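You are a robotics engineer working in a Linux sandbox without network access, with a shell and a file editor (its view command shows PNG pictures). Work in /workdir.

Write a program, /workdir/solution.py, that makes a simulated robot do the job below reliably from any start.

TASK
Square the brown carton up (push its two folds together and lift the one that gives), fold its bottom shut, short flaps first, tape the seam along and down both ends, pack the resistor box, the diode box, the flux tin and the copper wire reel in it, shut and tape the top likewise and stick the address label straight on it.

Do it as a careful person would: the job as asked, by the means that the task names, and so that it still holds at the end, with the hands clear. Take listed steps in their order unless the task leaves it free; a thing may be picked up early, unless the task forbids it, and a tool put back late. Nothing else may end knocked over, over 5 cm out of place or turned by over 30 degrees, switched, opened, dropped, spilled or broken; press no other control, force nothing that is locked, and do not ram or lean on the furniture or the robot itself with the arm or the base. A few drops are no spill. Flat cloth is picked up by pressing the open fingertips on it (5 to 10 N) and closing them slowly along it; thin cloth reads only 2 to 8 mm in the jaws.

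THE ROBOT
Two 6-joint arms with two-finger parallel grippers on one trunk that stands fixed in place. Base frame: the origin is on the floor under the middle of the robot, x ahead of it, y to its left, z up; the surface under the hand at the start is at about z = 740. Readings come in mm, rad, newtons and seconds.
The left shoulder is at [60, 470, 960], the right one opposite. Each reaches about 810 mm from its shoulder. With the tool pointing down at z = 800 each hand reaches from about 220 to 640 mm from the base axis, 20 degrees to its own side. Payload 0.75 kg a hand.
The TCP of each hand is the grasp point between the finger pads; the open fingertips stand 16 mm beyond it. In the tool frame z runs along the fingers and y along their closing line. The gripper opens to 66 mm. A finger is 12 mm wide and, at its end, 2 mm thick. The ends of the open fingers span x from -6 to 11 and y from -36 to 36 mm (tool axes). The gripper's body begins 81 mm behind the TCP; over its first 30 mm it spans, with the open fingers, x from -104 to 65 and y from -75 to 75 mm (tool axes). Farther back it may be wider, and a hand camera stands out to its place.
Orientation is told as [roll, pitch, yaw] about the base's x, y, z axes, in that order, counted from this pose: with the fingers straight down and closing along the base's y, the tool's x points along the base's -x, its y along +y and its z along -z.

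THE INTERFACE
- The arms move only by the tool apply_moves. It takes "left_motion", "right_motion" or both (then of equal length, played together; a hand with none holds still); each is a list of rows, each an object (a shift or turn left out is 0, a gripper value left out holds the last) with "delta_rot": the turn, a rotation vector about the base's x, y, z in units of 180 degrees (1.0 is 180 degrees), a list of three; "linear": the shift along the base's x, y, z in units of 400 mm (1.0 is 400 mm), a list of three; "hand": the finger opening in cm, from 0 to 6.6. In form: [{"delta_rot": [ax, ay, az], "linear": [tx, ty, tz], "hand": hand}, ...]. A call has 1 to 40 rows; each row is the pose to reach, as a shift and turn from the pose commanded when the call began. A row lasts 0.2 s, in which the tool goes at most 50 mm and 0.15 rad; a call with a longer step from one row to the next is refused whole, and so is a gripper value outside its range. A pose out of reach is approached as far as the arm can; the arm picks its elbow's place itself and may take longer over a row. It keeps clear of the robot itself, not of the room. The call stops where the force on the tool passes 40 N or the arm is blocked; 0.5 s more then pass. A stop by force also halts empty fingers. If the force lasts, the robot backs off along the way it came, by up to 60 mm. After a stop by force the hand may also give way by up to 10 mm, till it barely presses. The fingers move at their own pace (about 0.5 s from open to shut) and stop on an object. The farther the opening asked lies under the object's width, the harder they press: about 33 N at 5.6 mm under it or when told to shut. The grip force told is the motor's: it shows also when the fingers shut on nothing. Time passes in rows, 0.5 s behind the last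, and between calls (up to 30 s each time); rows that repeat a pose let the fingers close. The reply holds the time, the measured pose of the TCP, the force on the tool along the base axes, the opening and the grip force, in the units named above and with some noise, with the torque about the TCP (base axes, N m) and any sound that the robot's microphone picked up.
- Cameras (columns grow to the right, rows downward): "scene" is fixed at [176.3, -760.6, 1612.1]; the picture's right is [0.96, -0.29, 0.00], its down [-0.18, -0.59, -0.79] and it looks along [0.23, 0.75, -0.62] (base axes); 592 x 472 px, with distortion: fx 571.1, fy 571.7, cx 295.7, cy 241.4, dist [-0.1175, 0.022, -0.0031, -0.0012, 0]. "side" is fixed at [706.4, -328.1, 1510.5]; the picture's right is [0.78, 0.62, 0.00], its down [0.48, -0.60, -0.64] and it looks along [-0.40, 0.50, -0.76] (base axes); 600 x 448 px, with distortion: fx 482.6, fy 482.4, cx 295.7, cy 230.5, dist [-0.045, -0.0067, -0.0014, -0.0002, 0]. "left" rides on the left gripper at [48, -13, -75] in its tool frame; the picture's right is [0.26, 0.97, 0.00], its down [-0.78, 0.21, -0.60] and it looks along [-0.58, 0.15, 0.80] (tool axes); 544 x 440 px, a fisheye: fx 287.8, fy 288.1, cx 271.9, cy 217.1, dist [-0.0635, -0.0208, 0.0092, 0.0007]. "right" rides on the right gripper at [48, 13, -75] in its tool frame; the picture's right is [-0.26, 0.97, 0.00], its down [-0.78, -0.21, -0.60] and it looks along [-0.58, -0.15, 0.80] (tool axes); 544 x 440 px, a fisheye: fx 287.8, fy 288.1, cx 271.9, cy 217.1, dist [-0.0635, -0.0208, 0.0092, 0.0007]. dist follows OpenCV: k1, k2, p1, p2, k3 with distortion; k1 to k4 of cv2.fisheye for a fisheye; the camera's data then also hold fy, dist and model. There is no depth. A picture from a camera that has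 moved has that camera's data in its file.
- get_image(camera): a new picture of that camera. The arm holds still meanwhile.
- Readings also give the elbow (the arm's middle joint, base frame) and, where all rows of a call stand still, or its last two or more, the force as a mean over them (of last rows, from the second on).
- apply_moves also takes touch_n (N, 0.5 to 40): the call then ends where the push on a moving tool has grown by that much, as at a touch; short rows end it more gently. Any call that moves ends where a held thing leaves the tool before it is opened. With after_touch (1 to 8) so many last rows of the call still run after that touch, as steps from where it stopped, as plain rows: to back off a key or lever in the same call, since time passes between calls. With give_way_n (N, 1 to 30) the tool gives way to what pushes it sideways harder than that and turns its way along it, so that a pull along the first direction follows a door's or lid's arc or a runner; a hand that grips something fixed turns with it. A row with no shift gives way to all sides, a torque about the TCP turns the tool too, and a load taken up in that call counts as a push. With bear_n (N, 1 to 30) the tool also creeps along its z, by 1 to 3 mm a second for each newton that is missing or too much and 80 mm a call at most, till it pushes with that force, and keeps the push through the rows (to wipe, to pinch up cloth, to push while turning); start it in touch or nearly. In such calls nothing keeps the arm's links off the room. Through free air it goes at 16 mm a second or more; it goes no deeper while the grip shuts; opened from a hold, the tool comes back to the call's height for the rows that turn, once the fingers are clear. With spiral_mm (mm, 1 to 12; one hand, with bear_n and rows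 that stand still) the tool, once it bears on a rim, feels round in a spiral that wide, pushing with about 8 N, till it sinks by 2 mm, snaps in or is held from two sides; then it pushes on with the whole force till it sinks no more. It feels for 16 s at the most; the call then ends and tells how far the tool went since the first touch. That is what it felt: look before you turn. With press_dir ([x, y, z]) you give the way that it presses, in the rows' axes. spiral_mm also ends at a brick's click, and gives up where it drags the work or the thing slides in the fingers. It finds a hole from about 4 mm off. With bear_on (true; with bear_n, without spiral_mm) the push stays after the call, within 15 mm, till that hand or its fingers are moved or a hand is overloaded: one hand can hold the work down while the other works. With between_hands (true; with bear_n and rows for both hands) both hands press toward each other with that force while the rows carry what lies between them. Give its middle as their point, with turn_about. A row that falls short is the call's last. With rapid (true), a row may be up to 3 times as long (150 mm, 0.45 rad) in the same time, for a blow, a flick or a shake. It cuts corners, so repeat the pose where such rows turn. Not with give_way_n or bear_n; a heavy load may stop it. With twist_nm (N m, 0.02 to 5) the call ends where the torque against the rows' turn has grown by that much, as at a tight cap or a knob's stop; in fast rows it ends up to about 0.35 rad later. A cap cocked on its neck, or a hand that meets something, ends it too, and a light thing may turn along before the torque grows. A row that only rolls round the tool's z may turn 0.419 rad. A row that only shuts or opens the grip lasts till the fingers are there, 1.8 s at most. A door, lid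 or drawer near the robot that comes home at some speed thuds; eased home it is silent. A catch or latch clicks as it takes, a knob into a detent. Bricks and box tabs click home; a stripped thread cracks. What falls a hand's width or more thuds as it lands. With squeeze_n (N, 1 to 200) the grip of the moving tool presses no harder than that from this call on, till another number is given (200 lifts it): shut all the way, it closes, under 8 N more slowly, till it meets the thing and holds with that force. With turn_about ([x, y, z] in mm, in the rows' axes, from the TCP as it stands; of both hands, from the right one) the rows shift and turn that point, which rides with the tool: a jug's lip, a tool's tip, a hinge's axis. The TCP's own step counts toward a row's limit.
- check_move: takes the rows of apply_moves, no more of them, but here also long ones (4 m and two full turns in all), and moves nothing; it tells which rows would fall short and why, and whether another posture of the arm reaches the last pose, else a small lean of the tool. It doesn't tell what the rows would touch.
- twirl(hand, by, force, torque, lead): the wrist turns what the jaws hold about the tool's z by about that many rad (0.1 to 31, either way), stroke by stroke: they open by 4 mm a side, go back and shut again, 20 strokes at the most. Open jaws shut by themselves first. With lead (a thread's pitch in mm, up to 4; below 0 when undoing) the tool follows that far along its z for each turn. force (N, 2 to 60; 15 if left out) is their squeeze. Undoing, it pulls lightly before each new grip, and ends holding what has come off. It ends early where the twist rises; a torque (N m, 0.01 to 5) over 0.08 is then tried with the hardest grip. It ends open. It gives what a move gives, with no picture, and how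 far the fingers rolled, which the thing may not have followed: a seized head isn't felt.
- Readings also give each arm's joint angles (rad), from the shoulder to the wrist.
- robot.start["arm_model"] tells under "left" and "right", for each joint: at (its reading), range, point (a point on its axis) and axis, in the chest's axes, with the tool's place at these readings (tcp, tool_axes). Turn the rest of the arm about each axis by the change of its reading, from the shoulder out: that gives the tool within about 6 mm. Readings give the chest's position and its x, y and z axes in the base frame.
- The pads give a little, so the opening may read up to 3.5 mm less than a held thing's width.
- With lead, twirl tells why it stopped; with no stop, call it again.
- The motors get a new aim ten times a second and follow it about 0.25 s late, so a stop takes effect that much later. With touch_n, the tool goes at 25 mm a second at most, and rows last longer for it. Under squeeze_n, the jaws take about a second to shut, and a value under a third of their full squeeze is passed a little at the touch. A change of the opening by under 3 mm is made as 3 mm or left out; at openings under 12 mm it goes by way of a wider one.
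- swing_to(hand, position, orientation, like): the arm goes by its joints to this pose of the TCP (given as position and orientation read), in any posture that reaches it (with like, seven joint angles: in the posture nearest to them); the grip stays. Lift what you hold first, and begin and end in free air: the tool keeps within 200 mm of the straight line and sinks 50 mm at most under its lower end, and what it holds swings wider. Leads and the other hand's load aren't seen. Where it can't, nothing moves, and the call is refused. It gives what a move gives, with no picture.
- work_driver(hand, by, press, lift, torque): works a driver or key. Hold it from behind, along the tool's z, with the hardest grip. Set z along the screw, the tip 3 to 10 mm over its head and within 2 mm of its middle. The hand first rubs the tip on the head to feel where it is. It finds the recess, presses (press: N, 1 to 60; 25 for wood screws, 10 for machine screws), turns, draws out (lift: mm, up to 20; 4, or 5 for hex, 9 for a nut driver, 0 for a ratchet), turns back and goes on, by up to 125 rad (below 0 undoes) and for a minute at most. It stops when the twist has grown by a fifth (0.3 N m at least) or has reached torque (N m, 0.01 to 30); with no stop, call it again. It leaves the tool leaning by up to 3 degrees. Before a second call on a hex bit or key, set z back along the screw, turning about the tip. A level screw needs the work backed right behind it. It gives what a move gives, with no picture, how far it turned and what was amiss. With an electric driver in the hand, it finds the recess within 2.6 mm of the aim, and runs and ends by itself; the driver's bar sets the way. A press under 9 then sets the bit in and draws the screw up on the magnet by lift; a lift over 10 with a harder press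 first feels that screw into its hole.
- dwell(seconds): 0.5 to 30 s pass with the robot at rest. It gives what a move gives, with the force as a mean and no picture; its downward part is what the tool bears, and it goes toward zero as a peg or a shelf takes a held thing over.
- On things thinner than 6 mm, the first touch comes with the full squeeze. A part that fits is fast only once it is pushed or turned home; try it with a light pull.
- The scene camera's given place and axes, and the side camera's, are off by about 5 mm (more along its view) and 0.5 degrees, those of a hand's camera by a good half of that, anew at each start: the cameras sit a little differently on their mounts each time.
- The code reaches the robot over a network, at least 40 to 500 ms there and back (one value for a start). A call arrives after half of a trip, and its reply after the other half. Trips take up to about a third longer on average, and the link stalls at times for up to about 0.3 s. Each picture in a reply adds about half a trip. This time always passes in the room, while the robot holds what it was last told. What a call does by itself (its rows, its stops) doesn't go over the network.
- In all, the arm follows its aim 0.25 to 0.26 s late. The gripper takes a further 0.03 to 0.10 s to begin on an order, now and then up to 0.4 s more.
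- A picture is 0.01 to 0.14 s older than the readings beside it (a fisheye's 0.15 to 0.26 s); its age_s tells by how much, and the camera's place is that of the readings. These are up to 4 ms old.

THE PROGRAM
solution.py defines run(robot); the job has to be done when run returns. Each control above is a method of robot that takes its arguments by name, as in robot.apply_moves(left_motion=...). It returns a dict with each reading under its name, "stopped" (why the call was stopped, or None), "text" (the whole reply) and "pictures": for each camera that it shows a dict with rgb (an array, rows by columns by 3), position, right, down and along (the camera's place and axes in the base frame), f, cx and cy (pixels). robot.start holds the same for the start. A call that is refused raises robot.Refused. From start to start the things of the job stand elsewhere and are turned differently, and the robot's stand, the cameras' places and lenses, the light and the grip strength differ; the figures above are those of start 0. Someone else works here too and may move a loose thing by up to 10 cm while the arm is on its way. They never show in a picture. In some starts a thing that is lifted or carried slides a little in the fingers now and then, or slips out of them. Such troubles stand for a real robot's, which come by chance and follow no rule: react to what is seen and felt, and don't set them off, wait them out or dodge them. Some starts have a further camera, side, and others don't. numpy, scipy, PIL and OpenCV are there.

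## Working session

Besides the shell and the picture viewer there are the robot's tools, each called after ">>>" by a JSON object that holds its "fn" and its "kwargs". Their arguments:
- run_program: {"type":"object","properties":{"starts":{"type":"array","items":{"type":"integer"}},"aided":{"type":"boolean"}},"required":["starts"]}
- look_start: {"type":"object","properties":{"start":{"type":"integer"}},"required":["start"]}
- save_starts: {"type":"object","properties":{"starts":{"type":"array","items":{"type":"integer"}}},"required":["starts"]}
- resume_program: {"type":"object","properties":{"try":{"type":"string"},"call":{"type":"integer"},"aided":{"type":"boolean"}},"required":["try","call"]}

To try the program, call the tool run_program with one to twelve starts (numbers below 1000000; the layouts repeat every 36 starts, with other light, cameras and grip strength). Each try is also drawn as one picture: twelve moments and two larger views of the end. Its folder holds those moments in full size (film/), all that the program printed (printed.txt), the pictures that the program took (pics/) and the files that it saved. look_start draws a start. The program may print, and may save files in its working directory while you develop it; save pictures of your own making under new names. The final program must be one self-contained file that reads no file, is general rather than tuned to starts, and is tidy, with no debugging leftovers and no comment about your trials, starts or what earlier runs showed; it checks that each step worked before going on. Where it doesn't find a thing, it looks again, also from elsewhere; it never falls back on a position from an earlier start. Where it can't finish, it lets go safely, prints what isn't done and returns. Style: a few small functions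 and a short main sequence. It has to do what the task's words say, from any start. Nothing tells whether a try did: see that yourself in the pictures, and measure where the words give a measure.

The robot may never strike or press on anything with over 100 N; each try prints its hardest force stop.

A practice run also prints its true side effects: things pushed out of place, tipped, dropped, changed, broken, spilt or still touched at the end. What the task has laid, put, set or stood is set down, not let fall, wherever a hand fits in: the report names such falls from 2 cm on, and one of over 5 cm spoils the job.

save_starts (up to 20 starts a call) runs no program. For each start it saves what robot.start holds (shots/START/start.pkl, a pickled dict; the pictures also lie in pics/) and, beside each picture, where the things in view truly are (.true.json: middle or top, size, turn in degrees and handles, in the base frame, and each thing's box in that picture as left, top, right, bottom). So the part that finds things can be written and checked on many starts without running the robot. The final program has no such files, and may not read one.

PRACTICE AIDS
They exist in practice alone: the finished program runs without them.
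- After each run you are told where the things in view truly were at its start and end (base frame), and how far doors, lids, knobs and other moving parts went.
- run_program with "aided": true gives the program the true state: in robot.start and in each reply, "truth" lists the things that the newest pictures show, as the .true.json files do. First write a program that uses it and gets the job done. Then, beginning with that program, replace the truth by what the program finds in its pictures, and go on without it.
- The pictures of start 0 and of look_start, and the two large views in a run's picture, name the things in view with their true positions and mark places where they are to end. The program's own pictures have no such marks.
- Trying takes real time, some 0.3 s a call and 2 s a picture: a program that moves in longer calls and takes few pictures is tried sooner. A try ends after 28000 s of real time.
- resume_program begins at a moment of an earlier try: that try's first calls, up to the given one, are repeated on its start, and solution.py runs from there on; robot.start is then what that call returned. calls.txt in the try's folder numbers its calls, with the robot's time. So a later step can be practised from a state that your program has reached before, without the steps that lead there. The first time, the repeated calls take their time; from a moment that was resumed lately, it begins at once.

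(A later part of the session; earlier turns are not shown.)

>>> {"fn": "run_program", "kwargs": {"starts": [4000,4001,4002,4003,4004,4005,4006,4007,4008,4009,4010,4011], "aided": false}}

```text
start 4000: the program ran to its end; ended at 1544 s after 785 calls; force stops 0; side effects: none; picture: runs/122_start4000/film.png
truly, at the start (base frame, mm): resistor box middle [323.0, 25.0, 755.0], turned 44.0 degrees; brown carton inside top [478.0, 351.0, 818.0], turned -113.0 degrees; diode box middle [432.0, 20.0, 754.0], turned -8.0 degrees; flux tin middle [405.0, -76.0, 753.0], turned 132.0 degrees; copper wire reel middle [312.0, -112.0, 756.0], turned -17.0 degrees; address label middle [579.0, -29.0, 815.0], turned -86.0 degrees; black banana plug middle [329.0, -191.0, 746.0], turned 90.0 degrees; blue banana plug middle [391.0, -188.0, 746.0], turned 90.0 degrees; brown carton front bottom flap middle [437.0, 369.0, 742.0], turned to 0.0 degrees (shut 90.0, open 0.0); brown carton left bottom flap middle [454.0, 399.0, 748.0], turned to 0.0 degrees (shut 90.0, open 0.0); red banana plug middle [360.0, -226.0, 746.0], turned 90.0 degrees; green banana plug middle [298.0, -224.0, 746.0], turned 90.0 degrees; yellow banana plug middle [422.0, -222.0, 746.0], turned 90.0 degrees; brown carton back bottom flap middle [378.0, 231.0, 751.0], turned to 0.0 degrees (shut 90.0, open 0.0); label feeder middle [605.0, -27.0, 777.0], turned -86.0 degrees; brown carton right wall middle [446.0, 163.0, 744.0], turned to 2.0 degrees (shut 90.0, open 0.0)
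truly, at the end (base frame, mm): brown carton middle [420.0, 125.0, 792.0], turned -147.0 degrees; resistor box middle [369.0, 149.0, 761.0], turned -54.0 degrees; brown carton inside top [378.0, 189.0, 748.0], turned -147.0 degrees; diode box middle [422.0, 171.0, 760.0], turned -55.0 degrees; flux tin middle [322.0, 207.0, 760.0], turned -36.0 degrees; copper wire reel middle [365.0, 237.0, 762.0], turned -159.0 degrees; address label middle [390.0, 161.0, 845.0], turned -55.0 degrees; green banana plug middle [298.0, -224.0, 746.0], turned 90.0 degrees; red banana plug middle [360.0, -226.0, 746.0], turned 90.0 degrees; black banana plug middle [329.0, -191.0, 746.0], turned 90.0 degrees; brown carton back top flap middle [351.0, 218.0, 843.0], turned to 90.1 degrees (shut 90.0, open 0.0); blue banana plug middle [391.0, -188.0, 746.0], turned 90.0 degrees; yellow banana plug middle [422.0, -222.0, 746.0], turned 90.0 degrees; brown carton left top flap middle [438.0, 227.0, 836.0], turned to 95.4 degrees (shut 90.0, open 0.0); brown carton back wall middle [330.0, 250.0, 792.0], turned to 92.6 degrees (shut 90.0, open 0.0); red tape gun middle [446.0, 546.0, 769.0], turned 5.0 degrees
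truly, parts that move: brown carton front bottom flap turns from 90 (shut) to 0 (open) degrees: 0 at the start, -1.7 to 90.5 on the way, 90 at the end; brown carton left bottom flap turns from 90 (shut) to 0 (open) degrees: 0 at the start, 0 to 163.4 on the way, 89.7 at the end; brown carton back bottom flap turns from 90 (shut) to 0 (open) degrees: 0 at the start, -6.3 to 90.4 on the way, 90 at the end; brown carton right wall turns from 90 (shut) to 0 (open) degrees: 2 at the start, 2 to 135 on the way, 87.4 at the end; brown carton right bottom flap turns from 90 (shut) to 0 (open) degrees: -0 at the start, -0 to 159 on the way, 89.7 at the end; brown carton right top flap turns from 90 (shut) to 0 (open) degrees: -0 at the start, -0 to 167.1 on the way, 97.6 at the end; brown carton back wall turns from 90 (shut) to 0 (open) degrees: 178 at the start, 45 to 178 on the way, 92.6 at the end; brown carton back top flap turns from 90 (shut) to 0 (open) degrees: 0 at the start, -94.4 to 90.5 on the way, 90.1 at the end

start 4001: the program ran to its end; ended at 1533 s after 773 calls; force stops 0; side effects: none; picture: runs/122_start4001/film.png
truly, at the start (base frame, mm): resistor box middle [307.0, 37.0, 755.0], turned -112.0 degrees; brown carton inside top [440.0, 340.0, 818.0], turned -86.0 degrees; diode box middle [459.0, 19.0, 754.0], turned -171.0 degrees; flux tin middle [458.0, -87.0, 753.0], turned 157.0 degrees; copper wire reel middle [367.0, -69.0, 756.0], turned -128.0 degrees; address label middle [551.0, -7.0, 815.0], turned -94.0 degrees; brown carton left bottom flap middle [398.0, 372.0, 748.0], turned to 0.0 degrees (shut 90.0, open 0.0); brown carton front bottom flap middle [396.0, 337.0, 742.0], turned to 0.0 degrees (shut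 90.0, open 0.0); blue banana plug middle [391.0, -189.0, 746.0], turned 90.0 degrees; black banana plug middle [329.0, -192.0, 746.0], turned 90.0 degrees; brown carton back bottom flap middle [406.0, 188.0, 751.0], turned to 0.0 degrees (shut 90.0, open 0.0); brown carton left wall middle [482.0, 378.0, 748.0], turned to 2.0 degrees (shut 90.0, open 0.0); label feeder middle [577.0, -9.0, 777.0], turned -94.0 degrees; brown carton right bottom flap middle [412.0, 153.0, 744.0], turned to -0.0 degrees (shut 90.0, open 0.0); red banana plug middle [360.0, -227.0, 746.0], turned 90.0 degrees; green banana plug middle [298.0, -225.0, 746.0], turned 90.0 degrees
truly, at the end (base frame, mm): brown carton middle [421.0, 127.0, 792.0], turned -146.0 degrees; resistor box middle [363.0, 141.0, 762.0], turned -56.0 degrees; brown carton inside top [378.0, 190.0, 748.0], turned -146.0 degrees; diode box middle [419.0, 173.0, 760.0], turned 125.0 degrees; flux tin middle [323.0, 203.0, 760.0], turned -45.0 degrees; address label middle [393.0, 159.0, 845.0], turned -56.0 degrees; green banana plug middle [298.0, -225.0, 746.0], turned 90.0 degrees; red banana plug middle [360.0, -227.0, 746.0], turned 90.0 degrees; black banana plug middle [329.0, -192.0, 746.0], turned 90.0 degrees; blue banana plug middle [391.0, -189.0, 746.0], turned 90.0 degrees; yellow banana plug middle [422.0, -223.0, 746.0], turned 90.0 degrees; brown carton back top flap middle [351.0, 219.0, 843.0], turned to 90.2 degrees (shut 90.0, open 0.0); brown carton left top flap middle [437.0, 229.0, 834.0], turned to 97.9 degrees (shut 90.0, open 0.0); brown carton back wall middle [329.0, 250.0, 792.0], turned to 92.6 degrees (shut 90.0, open 0.0); red tape gun middle [443.0, 550.0, 769.0], turned 3.0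 degrees; brown carton left wall middle [468.0, 251.0, 792.0], turned to 87.4 degrees (shut 90.0, open 0.0)
truly, parts that move: brown carton left bottom flap turns from 90 (shut) to 0 (open) degrees: 0 at the start, 0 to 164.6 on the way, 89.7 at the end; brown carton front bottom flap turns from 90 (shut) to 0 (open) degrees: 0 at the start, -4.1 to 90.5 on the way, 90 at the end; brown carton back bottom flap turns from 90 (shut) to 0 (open) degrees: 0 at the start, -7 to 90.6 on the way, 90 at the end; brown carton left wall turns from 90 (shut) to 0 (open) degrees: 2 at the start, 2 to 135 on the way, 87.4 at the end; brown carton right bottom flap turns from 90 (shut) to 0 (open) degrees: -0 at the start, -0 to 166.6 on the way, 89.8 at the end; brown carton back wall turns from 90 (shut) to 0 (open) degrees: 178 at the start, 45 to 178 on the way, 92.6 at the end; brown carton back top flap turns from 90 (shut) to 0 (open) degrees: 0 at the start, -96.1 to 90.6 on the way, 90.2 at the end; brown carton right wall turns from 90 (shut) to 0 (open) degrees: 2 at the start, 2 to 135 on the way, 87.4 at the end

start 4002: the program ran to its end; ended at 1764 s after 883 calls; force stops 0; side effects: none; picture: runs/122_start4002/film.png
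truly, at the start (base frame, mm): resistor box middle [318.0, 26.0, 755.0], turned 92.0 degrees; brown carton inside top [477.0, 347.0, 818.0], turned -119.0 degrees; diode box middle [444.0, 30.0, 754.0], turned -112.0 degrees; flux tin middle [476.0, -75.0, 753.0], turned 89.0 degrees; copper wire reel middle [330.0, -96.0, 756.0], turned -98.0 degrees; address label middle [556.0, 4.0, 815.0], turned -93.0 degrees; blue banana plug middle [391.0, -188.0, 746.0], turned 90.0 degrees; black banana plug middle [329.0, -191.0, 746.0], turned 90.0 degrees; brown carton front bottom flap middle [439.0, 368.0, 742.0], turned to 0.0 degrees (shut 90.0, open 0.0); brown carton left bottom flap middle [459.0, 397.0, 748.0], turned to 0.0 degrees (shut 90.0, open 0.0); brown carton back bottom flap middle [366.0, 237.0, 751.0], turned to 0.0 degrees (shut 90.0, open 0.0); red banana plug middle [360.0, -226.0, 746.0], turned 90.0 degrees; green banana plug middle [298.0, -224.0, 746.0], turned 90.0 degrees; yellow banana plug middle [422.0, -222.0, 746.0], turned 90.0 degrees; label feeder middle [582.0, 3.0, 777.0], turned -93.0 degrees; brown carton right bottom flap middle [352.0, 205.0, 744.0], turned to -0.0 degrees (shut 90.0, open 0.0)
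truly, at the end (base frame, mm): brown carton middle [427.0, 129.0, 792.0], turned -146.0 degrees; resistor box middle [374.0, 148.0, 762.0], turned 125.0 degrees; brown carton inside top [384.0, 192.0, 748.0], turned -146.0 degrees; diode box middle [430.0, 177.0, 760.0], turned -52.0 degrees; flux tin middle [331.0, 203.0, 760.0], turned -124.0 degrees; copper wire reel middle [373.0, 236.0, 762.0], turned 53.0 degrees; address label middle [399.0, 170.0, 845.0], turned -55.0 degrees; green banana plug middle [298.0, -224.0, 746.0], turned 90.0 degrees; red banana plug middle [360.0, -226.0, 746.0], turned 90.0 degrees; black banana plug middle [329.0, -191.0, 746.0], turned 90.0 degrees; brown carton back top flap middle [357.0, 221.0, 843.0], turned to 90.2 degrees (shut 90.0, open 0.0); blue banana plug middle [391.0, -188.0, 746.0], turned 90.0 degrees; yellow banana plug middle [422.0, -222.0, 746.0], turned 90.0 degrees; brown carton left top flap middle [444.0, 231.0, 836.0], turned to 94.4 degrees (shut 90.0, open 0.0); brown carton back wall middle [336.0, 252.0, 792.0], turned to 92.5 degrees (shut 90.0, open 0.0); red tape gun middle [427.0, 543.0, 769.0], turned 4.0 degrees
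truly, parts that move: brown carton front bottom flap turns from 90 (shut) to 0 (open) degrees: 0 at the start, -2.2 to 90.4 on the way, 90 at the end; brown carton left bottom flap turns from 90 (shut) to 0 (open) degrees: 0 at the start, 0 to 160.9 on the way, 89.7 at the end; brown carton back bottom flap turns from 90 (shut) to 0 (open) degrees: 0 at the start, -6.9 to 90.5 on the way, 90 at the end; brown carton right bottom flap turns from 90 (shut) to 0 (open) degrees: -0 at the start, -0 to 161.2 on the way, 89.7 at the end; brown carton right wall turns from 90 (shut) to 0 (open) degrees: 2 at the start, 2 to 135 on the way, 87.5 at the end; brown carton back wall turns from 90 (shut) to 0 (open) degrees: 178 at the start, 45 to 178 on the way, 92.5 at the end; brown carton back top flap turns from 90 (shut) to 0 (open) degrees: 0 at the start, -94.4 to 90.5 on the way, 90.2 at the end; brown carton right top flap turns from 90 (shut) to 0 (open) degrees: -0 at the start, -0.4 to 163.4 on the way, 96.1 at the end
pack the goods: it is not in the fingers

start 4003: the program ran to its end; ended at 1723 s after 921 calls; force stops 0; side effects: none; picture: runs/122_start4003/film.png
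truly, at the start (base frame, mm): resistor box middle [333.0, 11.0, 755.0], turned -110.0 degrees; brown carton inside top [374.0, 343.0, 818.0], turned -98.0 degrees; diode box middle [483.0, -2.0, 754.0], turned -117.0 degrees; flux tin middle [413.0, -103.0, 753.0], turned -171.0 degrees; copper wire reel middle [315.0, -110.0, 756.0], turned 60.0 degrees; address label middle [585.0, -26.0, 815.0], turned -112.0 degrees; brown carton left wall middle [423.0, 372.0, 748.0], turned to 2.0 degrees (shut 90.0, open 0.0); brown carton left bottom flap middle [338.0, 384.0, 748.0], turned to 0.0 degrees (shut 90.0, open 0.0); brown carton front bottom flap middle [330.0, 349.0, 742.0], turned to 0.0 degrees (shut 90.0, open 0.0); brown carton left top flap middle [507.0, 361.0, 748.0], turned to 0.0 degrees (shut 90.0, open 0.0); brown carton front top flap middle [506.0, 326.0, 742.0], turned to 0.0 degrees (shut 90.0, open 0.0); red tape gun middle [430.0, 539.0, 769.0], turned -1.0 degrees; brown carton back wall middle [398.0, 189.0, 751.0], turned to 178.0 degrees (shut 90.0, open 0.0); brown carton back bottom flap middle [310.0, 201.0, 751.0], turned to 0.0 degrees (shut 90.0, open 0.0); brown carton back top flap middle [486.0, 177.0, 751.0], turned to 0.0 degrees (shut 90.0, open 0.0); brown carton right wall middle [394.0, 154.0, 744.0], turned to 2.0 degrees (shut 90.0, open 0.0)
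truly, at the end (base frame, mm): brown carton middle [426.0, 123.0, 792.0], turned -146.0 degrees; resistor box middle [369.0, 138.0, 762.0], turned -57.0 degrees; brown carton inside top [383.0, 187.0, 748.0], turned -146.0 degrees; diode box middle [419.0, 169.0, 760.0], turned -54.0 degrees; flux tin middle [318.0, 196.0, 760.0], turned 4.0 degrees; copper wire reel middle [370.0, 230.0, 762.0], turned -84.0 degrees; address label middle [402.0, 157.0, 845.0], turned -57.0 degrees; green banana plug middle [298.0, -225.0, 746.0], turned 90.0 degrees; red banana plug middle [360.0, -227.0, 746.0], turned 90.0 degrees; black banana plug middle [329.0, -192.0, 746.0], turned 90.0 degrees; blue banana plug middle [391.0, -189.0, 746.0], turned 90.0 degrees; brown carton back top flap middle [356.0, 216.0, 843.0], turned to 90.3 degrees (shut 90.0, open 0.0); yellow banana plug middle [422.0, -223.0, 746.0], turned 90.0 degrees; brown carton left top flap middle [443.0, 225.0, 834.0], turned to 98.0 degrees (shut 90.0, open 0.0); brown carton back wall middle [335.0, 247.0, 792.0], turned to 92.6 degrees (shut 90.0, open 0.0); red tape gun middle [433.0, 540.0, 769.0], turned -2.0 degrees
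truly, parts that move: brown carton left wall turns from 90 (shut) to 0 (open) degrees: 2 at the start, 2 to 135 on the way, 87.4 at the end; brown carton left bottom flap turns from 90 (shut) to 0 (open) degrees: 0 at the start, 0 to 160.9 on the way, 89.7 at the end; brown carton front bottom flap turns from 90 (shut) to 0 (open) degrees: 0 at the start, -1.5 to 90.5 on the way, 90 at the end; brown carton left top flap turns from 90 (shut) to 0 (open) degrees: 0 at the start, -5.6 to 164.2 on the way, 98 at the end; brown carton front top flap turns from 90 (shut) to 0 (open) degrees: 0 at the start, -97.5 to 90.5 on the way, 90.5 at the end; brown carton back wall turns from 90 (shut) to 0 (open) degrees: 178 at the start, 45 to 178 on the way, 92.6 at the end; brown carton back bottom flap turns from 90 (shut) to 0 (open) degrees: 0 at the start, -8.3 to 90.6 on the way, 90 at the end; brown carton back top flap turns from 90 (shut) to 0 (open) degrees: 0 at the start, -96.7 to 90.6 on the way, 90.3 at the end
pack the goods: stopped in row 5 (left hand): the held thing left the tool; the commanded pose is now the measured one
tape the seam: stopped in row 10 (left hand): the held thing left the tool; the commanded pose is now the measured one

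start 4004: the program ran to its end; ended at 1725 s after 821 calls; force stops 0; side effects: none; picture: runs/122_start4004/film.png
truly, at the start (base frame, mm): resistor box middle [318.0, 65.0, 755.0], turned -17.0 degrees; brown carton inside top [385.0, 353.0, 818.0], turned -95.0 degrees; diode box middle [423.0, 25.0, 754.0], turned -166.0 degrees; flux tin middle [453.0, -61.0, 753.0], turned 81.0 degrees; copper wire reel middle [332.0, -50.0, 756.0], turned 75.0 degrees; address label middle [565.0, -47.0, 815.0], turned -84.0 degrees; brown carton left bottom flap middle [348.0, 392.0, 748.0], turned to 0.0 degrees (shut 90.0, open 0.0); brown carton front bottom flap middle [341.0, 357.0, 742.0], turned to 0.0 degrees (shut 90.0, open 0.0); brown carton left wall middle [433.0, 384.0, 748.0], turned to 2.0 degrees (shut 90.0, open 0.0); brown carton back bottom flap middle [327.0, 208.0, 751.0], turned to 0.0 degrees (shut 90.0, open 0.0); red tape gun middle [443.0, 551.0, 769.0], turned 1.0 degrees; brown carton left top flap middle [517.0, 376.0, 748.0], turned to 0.0 degrees (shut 90.0, open 0.0); brown carton front top flap middle [518.0, 341.0, 742.0], turned to 0.0 degrees (shut 90.0, open 0.0); brown carton back wall middle [416.0, 200.0, 751.0], turned to 178.0 degrees (shut 90.0, open 0.0); black banana plug middle [329.0, -192.0, 746.0], turned 90.0 degrees; brown carton right wall middle [412.0, 165.0, 744.0], turned to 2.0 degrees (shut 90.0, open 0.0)
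truly, at the end (base frame, mm): brown carton middle [420.0, 124.0, 792.0], turned -146.0 degrees; resistor box middle [369.0, 144.0, 761.0], turned -53.0 degrees; brown carton inside top [377.0, 188.0, 748.0], turned -146.0 degrees; diode box middle [422.0, 170.0, 760.0], turned -53.0 degrees; flux tin middle [314.0, 200.0, 760.0], turned -120.0 degrees; copper wire reel middle [364.0, 233.0, 762.0], turned -173.0 degrees; address label middle [391.0, 159.0, 845.0], turned -55.0 degrees; green banana plug middle [298.0, -225.0, 746.0], turned 90.0 degrees; red banana plug middle [360.0, -227.0, 746.0], turned 90.0 degrees; black banana plug middle [329.0, -192.0, 746.0], turned 90.0 degrees; blue banana plug middle [391.0, -189.0, 746.0], turned 90.0 degrees; brown carton back top flap middle [350.0, 216.0, 843.0], turned to 90.2 degrees (shut 90.0, open 0.0); yellow banana plug middle [422.0, -223.0, 746.0], turned 90.0 degrees; brown carton left top flap middle [436.0, 227.0, 834.0], turned to 98.1 degrees (shut 90.0, open 0.0); brown carton back wall middle [328.0, 248.0, 792.0], turned to 92.6 degrees (shut 90.0, open 0.0); red tape gun middle [444.0, 548.0, 769.0], turned 2.0 degrees
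truly, parts that move: brown carton left bottom flap turns from 90 (shut) to 0 (open) degrees: 0 at the start, 0 to 164.2 on the way, 89.7 at the end; brown carton front bottom flap turns from 90 (shut) to 0 (open) degrees: 0 at the start, -2.8 to 90.5 on the way, 90 at the end; brown carton left wall turns from 90 (shut) to 0 (open) degrees: 2 at the start, 2 to 135 on the way, 87.4 at the end; brown carton back bottom flap turns from 90 (shut) to 0 (open) degrees: 0 at the start, -7.6 to 90.7 on the way, 90 at the end; brown carton left top flap turns from 90 (shut) to 0 (open) degrees: 0 at the start, -8.4 to 163.1 on the way, 98.1 at the end; brown carton front top flap turns from 90 (shut) to 0 (open) degrees: 0 at the start, -92.2 to 90.5 on the way, 90.5 at the end; brown carton back wall turns from 90 (shut) to 0 (open) degrees: 178 at the start, 45 to 178 on the way, 92.6 at the end; brown carton right wall turns from 90 (shut) to 0 (open) degrees: 2 at the start, 2 to 135 on the way, 87.4 at the end
move the diode box out of the way: it is not in the fingers

start 4005: the program ran to its end; ended at 1802 s after 951 calls; force stops 1, the hardest at 42 N; side effects: none; picture: runs/122_start4005/film.png
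truly, at the start (base frame, mm): resistor box middle [339.0, 12.0, 755.0], turned -132.0 degrees; brown carton inside top [381.0, 337.0, 818.0], turned -78.0 degrees; diode box middle [473.0, 32.0, 754.0], turned 82.0 degrees; flux tin middle [453.0, -99.0, 753.0], turned 80.0 degrees; copper wire reel middle [326.0, -86.0, 756.0], turned -91.0 degrees; address label middle [573.0, -23.0, 815.0], turned -107.0 degrees; brown carton left bottom flap middle [334.0, 363.0, 748.0], turned to 0.0 degrees (shut 90.0, open 0.0); brown carton front bottom flap middle [338.0, 328.0, 742.0], turned to 0.0 degrees (shut 90.0, open 0.0); brown carton left wall middle [417.0, 381.0, 748.0], turned to 2.0 degrees (shut 90.0, open 0.0); black banana plug middle [329.0, -191.0, 746.0], turned 90.0 degrees; blue banana plug middle [391.0, -188.0, 746.0], turned 90.0 degrees; brown carton right bottom flap middle [380.0, 148.0, 744.0], turned to -0.0 degrees (shut 90.0, open 0.0); brown carton back bottom flap middle [369.0, 181.0, 751.0], turned to 0.0 degrees (shut 90.0, open 0.0); brown carton left top flap middle [500.0, 399.0, 748.0], turned to 0.0 degrees (shut 90.0, open 0.0); red banana plug middle [360.0, -226.0, 746.0], turned 90.0 degrees; green banana plug middle [298.0, -224.0, 746.0], turned 90.0 degrees
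truly, at the end (base frame, mm): brown carton middle [418.0, 117.0, 792.0], turned -147.0 degrees; resistor box middle [369.0, 138.0, 761.0], turned -55.0 degrees; brown carton inside top [377.0, 181.0, 748.0], turned -147.0 degrees; diode box middle [421.0, 165.0, 760.0], turned 125.0 degrees; flux tin middle [323.0, 195.0, 760.0], turned -119.0 degrees; copper wire reel middle [365.0, 229.0, 762.0], turned 20.0 degrees; address label middle [391.0, 148.0, 845.0], turned -58.0 degrees; green banana plug middle [298.0, -224.0, 746.0], turned 90.0 degrees; red banana plug middle [360.0, -226.0, 746.0], turned 90.0 degrees; black banana plug middle [329.0, -191.0, 746.0], turned 90.0 degrees; brown carton back top flap middle [350.0, 210.0, 843.0], turned to 90.2 degrees (shut 90.0, open 0.0); blue banana plug middle [391.0, -188.0, 746.0], turned 90.0 degrees; yellow banana plug middle [422.0, -222.0, 746.0], turned 90.0 degrees; brown carton left top flap middle [437.0, 218.0, 835.0], turned to 96.4 degrees (shut 90.0, open 0.0); brown carton back wall middle [330.0, 242.0, 792.0], turned to 92.5 degrees (shut 90.0, open 0.0); red tape gun middle [425.0, 550.0, 769.0], turned -1.0 degrees
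truly, parts that move: brown carton left bottom flap turns from 90 (shut) to 0 (open) degrees: 0 at the start, -0.1 to 163.1 on the way, 89.7 at the end; brown carton front bottom flap turns from 90 (shut) to 0 (open) degrees: 0 at the start, -2.2 to 90.5 on the way, 90 at the end; brown carton left wall turns from 90 (shut) to 0 (open) degrees: 2 at the start, 2 to 135 on the way, 87.5 at the end; brown carton right bottom flap turns from 90 (shut) to 0 (open) degrees: -0 at the start, -0.1 to 164.1 on the way, 89.7 at the end; brown carton back bottom flap turns from 90 (shut) to 0 (open) degrees: 0 at the start, -6.5 to 90.5 on the way, 90 at the end; brown carton left top flap turns from 90 (shut) to 0 (open) degrees: 0 at the start, -8.7 to 165.3 on the way, 96.4 at the end; brown carton right wall turns from 90 (shut) to 0 (open) degrees: 2 at the start, 2 to 135 on the way, 87.5 at the end; brown carton back wall turns from 90 (shut) to 0 (open) degrees: 178 at the start, 45 to 178 on the way, 92.5 at the end
square the carton up: stopped in row 3 (left hand): the force on the tool passed its limit at 42 N (the readings are from after the stop); the commanded pose is now the measured one
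square the carton up: a fingertip slides over its fold

start 4006: the program ran to its end; ended at 1569 s after 827 calls; force stops 0; side effects: none; picture: runs/122_start4006/film.png
truly, at the start (base frame, mm): resistor box middle [327.0, 11.0, 755.0], turned -165.0 degrees; brown carton inside top [353.0, 342.0, 818.0], turned -92.0 degrees; diode box middle [430.0, -3.0, 754.0], turned -24.0 degrees; flux tin middle [439.0, -119.0, 753.0], turned -100.0 degrees; copper wire reel middle [298.0, -91.0, 756.0], turned 58.0 degrees; address label middle [556.0, -50.0, 815.0], turned -118.0 degrees; brown carton right wall middle [391.0, 155.0, 744.0], turned to 2.0 degrees (shut 90.0, open 0.0); brown carton right bottom flap middle [306.0, 159.0, 744.0], turned to -0.0 degrees (shut 90.0, open 0.0); brown carton left wall middle [399.0, 376.0, 748.0], turned to 2.0 degrees (shut 90.0, open 0.0); brown carton back wall middle [392.0, 191.0, 751.0], turned to 178.0 degrees (shut 90.0, open 0.0); brown carton left bottom flap middle [314.0, 379.0, 748.0], turned to 0.0 degrees (shut 90.0, open 0.0); brown carton back bottom flap middle [303.0, 194.0, 751.0], turned to 0.0 degrees (shut 90.0, open 0.0); brown carton right top flap middle [475.0, 152.0, 744.0], turned to -0.0 degrees (shut 90.0, open 0.0); blue banana plug middle [391.0, -189.0, 746.0], turned 90.0 degrees; black banana plug middle [329.0, -192.0, 746.0], turned 90.0 degrees; brown carton left top flap middle [484.0, 372.0, 748.0], turned to 0.0 degrees (shut 90.0, open 0.0)
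truly, at the end (base frame, mm): brown carton middle [423.0, 118.0, 792.0], turned -146.0 degrees; resistor box middle [373.0, 141.0, 761.0], turned 127.0 degrees; diode box middle [425.0, 162.0, 760.0], turned -56.0 degrees; flux tin middle [316.0, 191.0, 760.0], turned 55.0 degrees; copper wire reel middle [367.0, 227.0, 762.0], turned 169.0 degrees; address label middle [397.0, 151.0, 845.0], turned -56.0 degrees; green banana plug middle [298.0, -225.0, 746.0], turned 90.0 degrees; red banana plug middle [360.0, -227.0, 746.0], turned 90.0 degrees; black banana plug middle [329.0, -192.0, 746.0], turned 90.0 degrees; brown carton back top flap middle [354.0, 211.0, 843.0], turned to 90.2 degrees (shut 90.0, open 0.0); blue banana plug middle [391.0, -189.0, 746.0], turned 90.0 degrees; yellow banana plug middle [422.0, -223.0, 746.0], turned 90.0 degrees; brown carton left top flap middle [440.0, 220.0, 834.0], turned to 98.3 degrees (shut 90.0, open 0.0); brown carton back wall middle [333.0, 243.0, 792.0], turned to 92.6 degrees (shut 90.0, open 0.0); red tape gun middle [437.0, 534.0, 769.0], turned -1.0 degrees; brown carton left wall middle [471.0, 242.0, 792.0], turned to 87.4 degrees (shut 90.0, open 0.0)
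truly, parts that move: brown carton right wall turns from 90 (shut) to 0 (open) degrees: 2 at the start, 2 to 135 on the way, 87.4 at the end; brown carton right bottom flap turns from 90 (shut) to 0 (open) degrees: -0 at the start, -0 to 166.4 on the way, 89.8 at the end; brown carton left wall turns from 90 (shut) to 0 (open) degrees: 2 at the start, 2 to 135 on the way, 87.4 at the end; brown carton back wall turns from 90 (shut) to 0 (open) degrees: 178 at the start, 45 to 178 on the way, 92.6 at the end; brown carton left bottom flap turns from 90 (shut) to 0 (open) degrees: 0 at the start, 0 to 165.1 on the way, 89.7 at the end; brown carton back bottom flap turns from 90 (shut) to 0 (open) degrees: 0 at the start, -8.4 to 90.6 on the way, 90 at the end; brown carton right top flap turns from 90 (shut) to 0 (open) degrees: -0 at the start, -0 to 164 on the way, 98.3 at the end; brown carton left top flap turns from 90 (shut) to 0 (open) degrees: 0 at the start, -7.7 to 165.5 on the way, 98.3 at the end
square the carton up: a finger has slipped off its fold

start 4007: the program ran to its end; ended at 1861 s after 955 calls; force stops 0; side effects: none; picture: runs/122_start4007/film.png
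truly, at the start (base frame, mm): resistor box middle [330.0, 131.0, 755.0], turned -6.0 degrees; brown carton inside top [471.0, 393.0, 818.0], turned -90.0 degrees; diode box middle [440.0, 62.0, 754.0], turned 129.0 degrees; flux tin middle [408.0, -56.0, 753.0], turned -114.0 degrees; copper wire reel middle [310.0, -6.0, 756.0], turned -13.0 degrees; address label middle [550.0, 47.0, 815.0], turned -80.0 degrees; brown carton front bottom flap middle [426.0, 392.0, 742.0], turned to 0.0 degrees (shut 90.0, open 0.0); brown carton back bottom flap middle [427.0, 243.0, 751.0], turned to 0.0 degrees (shut 90.0, open 0.0); brown carton left bottom flap middle [430.0, 428.0, 748.0], turned to 0.0 degrees (shut 90.0, open 0.0); brown carton right bottom flap middle [432.0, 207.0, 744.0], turned to -0.0 degrees (shut 90.0, open 0.0); wiring chart middle [687.0, -340.0, 894.0], turned -90.0 degrees; brown carton back wall middle [516.0, 243.0, 751.0], turned to 178.0 degrees (shut 90.0, open 0.0); brown carton left wall middle [515.0, 428.0, 748.0], turned to 2.0 degrees (shut 90.0, open 0.0); brown carton right wall middle [516.0, 208.0, 744.0], turned to 2.0 degrees (shut 90.0, open 0.0); red tape gun middle [433.0, 597.0, 769.0], turned 1.0 degrees; brown carton left top flap middle [600.0, 429.0, 748.0], turned to 0.0 degrees (shut 90.0, open 0.0)
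truly, at the end (base frame, mm): brown carton middle [422.0, 125.0, 792.0], turned -146.0 degrees; resistor box middle [372.0, 146.0, 761.0], turned -56.0 degrees; brown carton inside top [379.0, 189.0, 748.0], turned -146.0 degrees; diode box middle [417.0, 167.0, 760.0], turned 124.0 degrees; flux tin middle [326.0, 203.0, 759.0], turned 52.0 degrees; copper wire reel middle [368.0, 235.0, 762.0], turned 96.0 degrees; address label middle [465.0, -13.0, 815.0], turned -67.0 degrees; green banana plug middle [298.0, -175.0, 746.0], turned 90.0 degrees; red banana plug middle [360.0, -177.0, 746.0], turned 90.0 degrees; brown carton back top flap middle [352.0, 217.0, 843.0], turned to 90.2 degrees (shut 90.0, open 0.0); black banana plug middle [329.0, -142.0, 746.0], turned 90.0 degrees; yellow banana plug middle [422.0, -173.0, 746.0], turned 90.0 degrees; blue banana plug middle [391.0, -139.0, 746.0], turned 90.0 degrees; brown carton left top flap middle [439.0, 227.0, 834.0], turned to 98.3 degrees (shut 90.0, open 0.0); brown carton back wall middle [331.0, 249.0, 792.0], turned to 92.6 degrees (shut 90.0, open 0.0); brown carton front top flap middle [400.0, 157.0, 843.0], turned to 90.5 degrees (shut 90.0, open 0.0)
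truly, parts that move: brown carton front bottom flap turns from 90 (shut) to 0 (open) degrees: 0 at the start, -3.2 to 90.6 on the way, 90 at the end; brown carton back bottom flap turns from 90 (shut) to 0 (open) degrees: 0 at the start, -6.7 to 90.7 on the way, 90 at the end; brown carton left bottom flap turns from 90 (shut) to 0 (open) degrees: 0 at the start, 0 to 160.3 on the way, 89.7 at the end; brown carton right bottom flap turns from 90 (shut) to 0 (open) degrees: -0 at the start, -0 to 172 on the way, 89.7 at the end; brown carton back wall turns from 90 (shut) to 0 (open) degrees: 178 at the start, 45 to 178 on the way, 92.6 at the end; brown carton left wall turns from 90 (shut) to 0 (open) degrees: 2 at the start, 2 to 135 on the way, 87.4 at the end; brown carton right wall turns from 90 (shut) to 0 (open) degrees: 2 at the start, 2 to 135 on the way, 87.4 at the end; brown carton left top flap turns from 90 (shut) to 0 (open) degrees: 0 at the start, -5.1 to 163.7 on the way, 98.3 at the end
move the resistor box out of the way: stopped in row 4 (left hand): the held thing left the tool; the commanded pose is now the measured one
stick the label on: stopped in row 15 (right hand): the arm was blocked (hand on something outside); the commanded pose is now the measured one
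stick the label on: stopped in row 14 (right hand): the arm was blocked (hand on something outside); the commanded pose is now the measured one
stick the label on: stopped in row 14 (right hand): the arm was blocked (hand on something outside); the commanded pose is now the measured one
stick the label on: stopped in row 13 (right hand): the arm was blocked (hand on something outside); the commanded pose is now the measured one
Not done: stick the label on, and all that comes after it.

start 4008: the program ran to its end; ended at 1752 s after 852 calls; force stops 0; side effects: none; picture: runs/122_start4008/film.png
truly, at the start (base frame, mm): resistor box middle [322.0, 54.0, 755.0], turned -87.0 degrees; brown carton inside top [395.0, 395.0, 818.0], turned -90.0 degrees; diode box middle [410.0, 62.0, 754.0], turned -94.0 degrees; flux tin middle [455.0, -38.0, 753.0], turned -156.0 degrees; copper wire reel middle [320.0, -46.0, 756.0], turned -90.0 degrees; address label middle [545.0, 25.0, 815.0], turned -90.0 degrees; blue banana plug middle [391.0, -139.0, 746.0], turned 90.0 degrees; black banana plug middle [329.0, -142.0, 746.0], turned 90.0 degrees; label feeder middle [571.0, 25.0, 777.0], turned -90.0 degrees; red banana plug middle [360.0, -177.0, 746.0], turned 90.0 degrees; green banana plug middle [298.0, -175.0, 746.0], turned 90.0 degrees; brown carton right bottom flap middle [355.0, 210.0, 744.0], turned to -0.0 degrees (shut 90.0, open 0.0); yellow banana plug middle [422.0, -173.0, 746.0], turned 90.0 degrees; brown carton left bottom flap middle [355.0, 430.0, 748.0], turned to 0.0 degrees (shut 90.0, open 0.0); brown carton front bottom flap middle [351.0, 395.0, 742.0], turned to 0.0 degrees (shut 90.0, open 0.0); brown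 carton right wall middle [440.0, 210.0, 744.0], turned to 2.0 degrees (shut 90.0, open 0.0)
truly, at the end (base frame, mm): brown carton middle [428.0, 121.0, 792.0], turned -147.0 degrees; resistor box middle [376.0, 142.0, 761.0], turned -54.0 degrees; brown carton inside top [386.0, 185.0, 748.0], turned -147.0 degrees; diode box middle [428.0, 165.0, 760.0], turned -53.0 degrees; flux tin middle [324.0, 193.0, 760.0], turned -27.0 degrees; copper wire reel middle [374.0, 229.0, 762.0], turned 24.0 degrees; address label middle [400.0, 157.0, 845.0], turned -56.0 degrees; green banana plug middle [298.0, -175.0, 746.0], turned 90.0 degrees; red banana plug middle [360.0, -177.0, 746.0], turned 90.0 degrees; brown carton back top flap middle [359.0, 214.0, 843.0], turned to 90.2 degrees (shut 90.0, open 0.0); black banana plug middle [329.0, -142.0, 746.0], turned 90.0 degrees; yellow banana plug middle [422.0, -173.0, 746.0], turned 90.0 degrees; brown carton left top flap middle [446.0, 222.0, 835.0], turned to 96.0 degrees (shut 90.0, open 0.0); blue banana plug middle [391.0, -139.0, 746.0], turned 90.0 degrees; brown carton back wall middle [338.0, 246.0, 792.0], turned to 92.5 degrees (shut 90.0, open 0.0); brown carton front top flap middle [407.0, 153.0, 843.0], turned to 90.5 degrees (shut 90.0, open 0.0)
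truly, parts that move: brown carton right bottom flap turns from 90 (shut) to 0 (open) degrees: -0 at the start, -0 to 163 on the way, 89.7 at the end; brown carton left bottom flap turns from 90 (shut) to 0 (open) degrees: 0 at the start, 0 to 164.6 on the way, 89.7 at the end; brown carton front bottom flap turns from 90 (shut) to 0 (open) degrees: 0 at the start, -0.9 to 90.4 on the way, 90 at the end; brown carton right wall turns from 90 (shut) to 0 (open) degrees: 2 at the start, 2 to 135 on the way, 87.5 at the end; brown carton back bottom flap turns from 90 (shut) to 0 (open) degrees: 0 at the start, -7.4 to 90.5 on the way, 90 at the end; brown carton back wall turns from 90 (shut) to 0 (open) degrees: 178 at the start, 45 to 178 on the way, 92.5 at the end; brown carton left wall turns from 90 (shut) to 0 (open) degrees: 2 at the start, 2 to 135 on the way, 87.5 at the end; brown carton right top flap turns from 90 (shut) to 0 (open) degrees: -0 at the start, -0 to 162.4 on the way, 97.1 at the end
tape the seam: stopped in row 12 (left hand): the held thing left the tool; the commanded pose is now the measured one

start 4009: the program ran to its end; ended at 1703 s after 894 calls; force stops 0; side effects: none; picture: runs/122_start4009/film.png
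truly, at the start (base frame, mm): resistor box middle [296.0, 14.0, 755.0], turned 74.0 degrees; brown carton inside top [395.0, 345.0, 818.0], turned -90.0 degrees; diode box middle [450.0, 29.0, 754.0], turned 63.0 degrees; flux tin middle [406.0, -80.0, 753.0], turned -90.0 degrees; copper wire reel middle [320.0, -96.0, 756.0], turned -90.0 degrees; address label middle [545.0, -25.0, 815.0], turned -90.0 degrees; brown carton left wall middle [440.0, 380.0, 748.0], turned to 2.0 degrees (shut 90.0, open 0.0); brown carton left bottom flap middle [355.0, 380.0, 748.0], turned to 0.0 degrees (shut 90.0, open 0.0); brown carton front bottom flap middle [351.0, 345.0, 742.0], turned to 0.0 degrees (shut 90.0, open 0.0); brown carton left top flap middle [525.0, 380.0, 748.0], turned to 0.0 degrees (shut 90.0, open 0.0); red tape gun middle [444.0, 550.0, 769.0], turned 0.0 degrees; brown carton front top flap middle [529.0, 345.0, 742.0], turned to 0.0 degrees (shut 90.0, open 0.0); wiring chart middle [687.0, -390.0, 894.0], turned -90.0 degrees; brown carton back wall middle [440.0, 195.0, 751.0], turned to 178.0 degrees (shut 90.0, open 0.0); brown carton back bottom flap middle [351.0, 195.0, 751.0], turned to 0.0 degrees (shut 90.0, open 0.0); brown carton back top flap middle [529.0, 195.0, 751.0], turned to 0.0 degrees (shut 90.0, open 0.0)
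truly, at the end (base frame, mm): brown carton middle [423.0, 126.0, 792.0], turned -145.0 degrees; resistor box middle [373.0, 145.0, 761.0], turned -54.0 degrees; brown carton inside top [379.0, 189.0, 748.0], turned -145.0 degrees; diode box middle [423.0, 169.0, 760.0], turned 127.0 degrees; flux tin middle [323.0, 204.0, 760.0], turned 118.0 degrees; copper wire reel middle [367.0, 234.0, 762.0], turned 145.0 degrees; address label middle [396.0, 164.0, 845.0], turned -55.0 degrees; green banana plug middle [298.0, -225.0, 746.0], turned 90.0 degrees; red banana plug middle [360.0, -227.0, 746.0], turned 90.0 degrees; black banana plug middle [329.0, -192.0, 746.0], turned 90.0 degrees; brown carton back top flap middle [352.0, 217.0, 843.0], turned to 90.2 degrees (shut 90.0, open 0.0); blue banana plug middle [391.0, -189.0, 746.0], turned 90.0 degrees; yellow banana plug middle [422.0, -223.0, 746.0], turned 90.0 degrees; brown carton left top flap middle [438.0, 228.0, 836.0], turned to 94.8 degrees (shut 90.0, open 0.0); brown carton back wall middle [330.0, 248.0, 792.0], turned to 92.6 degrees (shut 90.0, open 0.0); red tape gun middle [441.0, 550.0, 769.0], turned 0.0 degrees
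truly, parts that move: brown carton left wall turns from 90 (shut) to 0 (open) degrees: 2 at the start, 2 to 135 on the way, 87.4 at the end; brown carton left bottom flap turns from 90 (shut) to 0 (open) degrees: 0 at the start, 0 to 164.2 on the way, 89.7 at the end; brown carton front bottom flap turns from 90 (shut) to 0 (open) degrees: 0 at the start, -3 to 90.5 on the way, 90 at the end; brown carton left top flap turns from 90 (shut) to 0 (open) degrees: 0 at the start, -4.8 to 162.8 on the way, 94.8 at the end; brown carton front top flap turns from 90 (shut) to 0 (open) degrees: 0 at the start, -90.9 to 90.5 on the way, 90.5 at the end; brown carton back wall turns from 90 (shut) to 0 (open) degrees: 178 at the start, 45 to 178 on the way, 92.6 at the end; brown carton back bottom flap turns from 90 (shut) to 0 (open) degrees: 0 at the start, -7 to 90.6 on the way, 90 at the end; brown carton back top flap turns from 90 (shut) to 0 (open) degrees: 0 at the start, -95.2 to 90.5 on the way, 90.2 at the end
pack the goods: stopped in row 5 (left hand): the held thing left the tool; the commanded pose is now the measured one
tape the seam: the tape gun is not to be seen

start 4010: the program ran to its end; ended at 1782 s after 842 calls; force stops 0; side effects: none; picture: runs/122_start4010/film.png
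truly, at the start (base frame, mm): resistor box middle [314.0, 34.0, 755.0], turned -155.0 degrees; brown carton inside top [334.0, 362.0, 818.0], turned -82.0 degrees; diode box middle [443.0, 73.0, 754.0], turned -96.0 degrees; flux tin middle [428.0, -26.0, 753.0], turned 62.0 degrees; copper wire reel middle [306.0, -54.0, 756.0], turned 167.0 degrees; address label middle [555.0, 65.0, 815.0], turned -79.0 degrees; brown carton left wall middle [373.0, 403.0, 748.0], turned to 2.0 degrees (shut 90.0, open 0.0); brown carton left bottom flap middle [289.0, 391.0, 748.0], turned to 0.0 degrees (shut 90.0, open 0.0); brown carton front bottom flap middle [290.0, 355.0, 742.0], turned to 0.0 degrees (shut 90.0, open 0.0); brown carton back bottom flap middle [311.0, 207.0, 751.0], turned to 0.0 degrees (shut 90.0, open 0.0); brown carton left top flap middle [457.0, 415.0, 748.0], turned to 0.0 degrees (shut 90.0, open 0.0); brown carton front top flap middle [466.0, 380.0, 742.0], turned to 0.0 degrees (shut 90.0, open 0.0); brown carton back wall middle [399.0, 219.0, 751.0], turned to 178.0 degrees (shut 90.0, open 0.0); black banana plug middle [329.0, -142.0, 746.0], turned 90.0 degrees; blue banana plug middle [391.0, -139.0, 746.0], turned 90.0 degrees; green banana plug middle [298.0, -175.0, 746.0], turned 90.0 degrees
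truly, at the end (base frame, mm): brown carton middle [435.0, 122.0, 792.0], turned -147.0 degrees; diode box middle [438.0, 170.0, 760.0], turned 126.0 degrees; flux tin middle [333.0, 195.0, 760.0], turned 180.0 degrees; copper wire reel middle [379.0, 229.0, 762.0], turned -84.0 degrees; address label middle [410.0, 160.0, 845.0], turned -56.0 degrees; green banana plug middle [298.0, -175.0, 746.0], turned 90.0 degrees; red banana plug middle [360.0, -177.0, 746.0], turned 90.0 degrees; brown carton back top flap middle [366.0, 214.0, 843.0], turned to 90.3 degrees (shut 90.0, open 0.0); black banana plug middle [329.0, -142.0, 746.0], turned 90.0 degrees; yellow banana plug middle [422.0, -173.0, 746.0], turned 90.0 degrees; blue banana plug middle [391.0, -139.0, 746.0], turned 90.0 degrees; brown carton left top flap middle [452.0, 223.0, 835.0], turned to 96.8 degrees (shut 90.0, open 0.0); brown carton back wall middle [345.0, 246.0, 792.0], turned to 92.6 degrees (shut 90.0, open 0.0); red tape gun middle [425.0, 591.0, 769.0], turned -3.0 degrees; brown carton front top flap middle [414.0, 153.0, 843.0], turned to 90.5 degrees (shut 90.0, open 0.0); brown carton left wall middle [483.0, 246.0, 792.0], turned to 87.4 degrees (shut 90.0, open 0.0)
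truly, parts that move: brown carton left wall turns from 90 (shut) to 0 (open) degrees: 2 at the start, 2 to 135 on the way, 87.4 at the end; brown carton left bottom flap turns from 90 (shut) to 0 (open) degrees: 0 at the start, 0 to 166.6 on the way, 89.7 at the end; brown carton front bottom flap turns from 90 (shut) to 0 (open) degrees: 0 at the start, -1.5 to 90.5 on the way, 90 at the end; brown carton back bottom flap turns from 90 (shut) to 0 (open) degrees: 0 at the start, -8 to 90.5 on the way, 90 at the end; brown carton left top flap turns from 90 (shut) to 0 (open) degrees: 0 at the start, -6.2 to 162 on the way, 96.8 at the end; brown carton front top flap turns from 90 (shut) to 0 (open) degrees: 0 at the start, -94.4 to 90.5 on the way, 90.5 at the end; brown carton back wall turns from 90 (shut) to 0 (open) degrees: 178 at the start, 45 to 178 on the way, 92.6 at the end; brown carton back top flap turns from 90 (shut) to 0 (open) degrees: 0 at the start, -98.2 to 90.6 on the way, 90.3 at the end

start 4011: the program ran to its end; ended at 1726 s after 806 calls; force stops 0; side effects: none; picture: runs/122_start4011/film.png
truly, at the start (base frame, mm): resistor box middle [300.0, -3.0, 755.0], turned 63.0 degrees; brown carton inside top [414.0, 323.0, 818.0], turned -98.0 degrees; diode box middle [398.0, -7.0, 754.0], turned -88.0 degrees; flux tin middle [393.0, -95.0, 753.0], turned 74.0 degrees; copper wire reel middle [286.0, -109.0, 756.0], turned -88.0 degrees; address label middle [504.0, -41.0, 815.0], turned -86.0 degrees; brown carton left bottom flap middle [380.0, 364.0, 748.0], turned to 0.0 degrees (shut 90.0, open 0.0); brown carton front bottom flap middle [371.0, 330.0, 742.0], turned to 0.0 degrees (shut 90.0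, open 0.0); brown carton left wall middle [464.0, 351.0, 748.0], turned to 2.0 degrees (shut 90.0, open 0.0); red tape gun middle [437.0, 544.0, 769.0], turned -1.0 degrees; brown carton left top flap middle [548.0, 339.0, 748.0], turned to 0.0 degrees (shut 90.0, open 0.0); black banana plug middle [279.0, -192.0, 746.0], turned 90.0 degrees; blue banana plug middle [341.0, -189.0, 746.0], turned 90.0 degrees; brown carton right bottom flap middle [347.0, 146.0, 744.0], turned to -0.0 degrees (shut 90.0, open 0.0); brown carton front top flap middle [546.0, 304.0, 742.0], turned to 0.0 degrees (shut 90.0, open 0.0); brown carton back bottom flap middle [349.0, 181.0, 751.0], turned to 0.0 degrees (shut 90.0, open 0.0)
truly, at the end (base frame, mm): brown carton middle [425.0, 122.0, 792.0], turned -146.0 degrees; resistor box middle [375.0, 142.0, 761.0], turned 126.0 degrees; brown carton inside top [382.0, 185.0, 748.0], turned -146.0 degrees; diode box middle [422.0, 168.0, 760.0], turned -58.0 degrees; flux tin middle [318.0, 192.0, 760.0], turned -122.0 degrees; copper wire reel middle [369.0, 228.0, 762.0], turned 145.0 degrees; address label middle [396.0, 158.0, 845.0], turned -55.0 degrees; red banana plug middle [310.0, -227.0, 746.0], turned 90.0 degrees; green banana plug middle [248.0, -225.0, 746.0], turned 90.0 degrees; black banana plug middle [279.0, -192.0, 746.0], turned 90.0 degrees; yellow banana plug middle [372.0, -223.0, 746.0], turned 90.0 degrees; blue banana plug middle [341.0, -189.0, 746.0], turned 90.0 degrees; brown carton back top flap middle [355.0, 214.0, 843.0], turned to 90.2 degrees (shut 90.0, open 0.0); brown carton left top flap middle [441.0, 224.0, 835.0], turned to 95.9 degrees (shut 90.0, open 0.0); brown carton back wall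 middle [333.0, 245.0, 792.0], turned to 92.5 degrees (shut 90.0, open 0.0); red tape gun middle [439.0, 536.0, 769.0], turned -1.0 degrees
truly, parts that move: brown carton left bottom flap turns from 90 (shut) to 0 (open) degrees: 0 at the start, 0 to 168 on the way, 89.7 at the end; brown carton front bottom flap turns from 90 (shut) to 0 (open) degrees: 0 at the start, -1.5 to 90.5 on the way, 90 at the end; brown carton left wall turns from 90 (shut) to 0 (open) degrees: 2 at the start, 2 to 135 on the way, 87.5 at the end; brown carton left top flap turns from 90 (shut) to 0 (open) degrees: 0 at the start, -5.2 to 163.5 on the way, 95.9 at the end; brown carton right bottom flap turns from 90 (shut) to 0 (open) degrees: -0 at the start, -0 to 161.1 on the way, 89.7 at the end; brown carton front top flap turns from 90 (shut) to 0 (open) degrees: 0 at the start, -94.8 to 90.5 on the way, 90.5 at the end; brown carton back bottom flap turns from 90 (shut) to 0 (open) degrees: 0 at the start, -8.1 to 90.5 on the way, 90 at the end; brown carton right wall turns from 90 (shut) to 0 (open) degrees: 2 at the start, 2 to 135 on the way, 87.5 at the end
```

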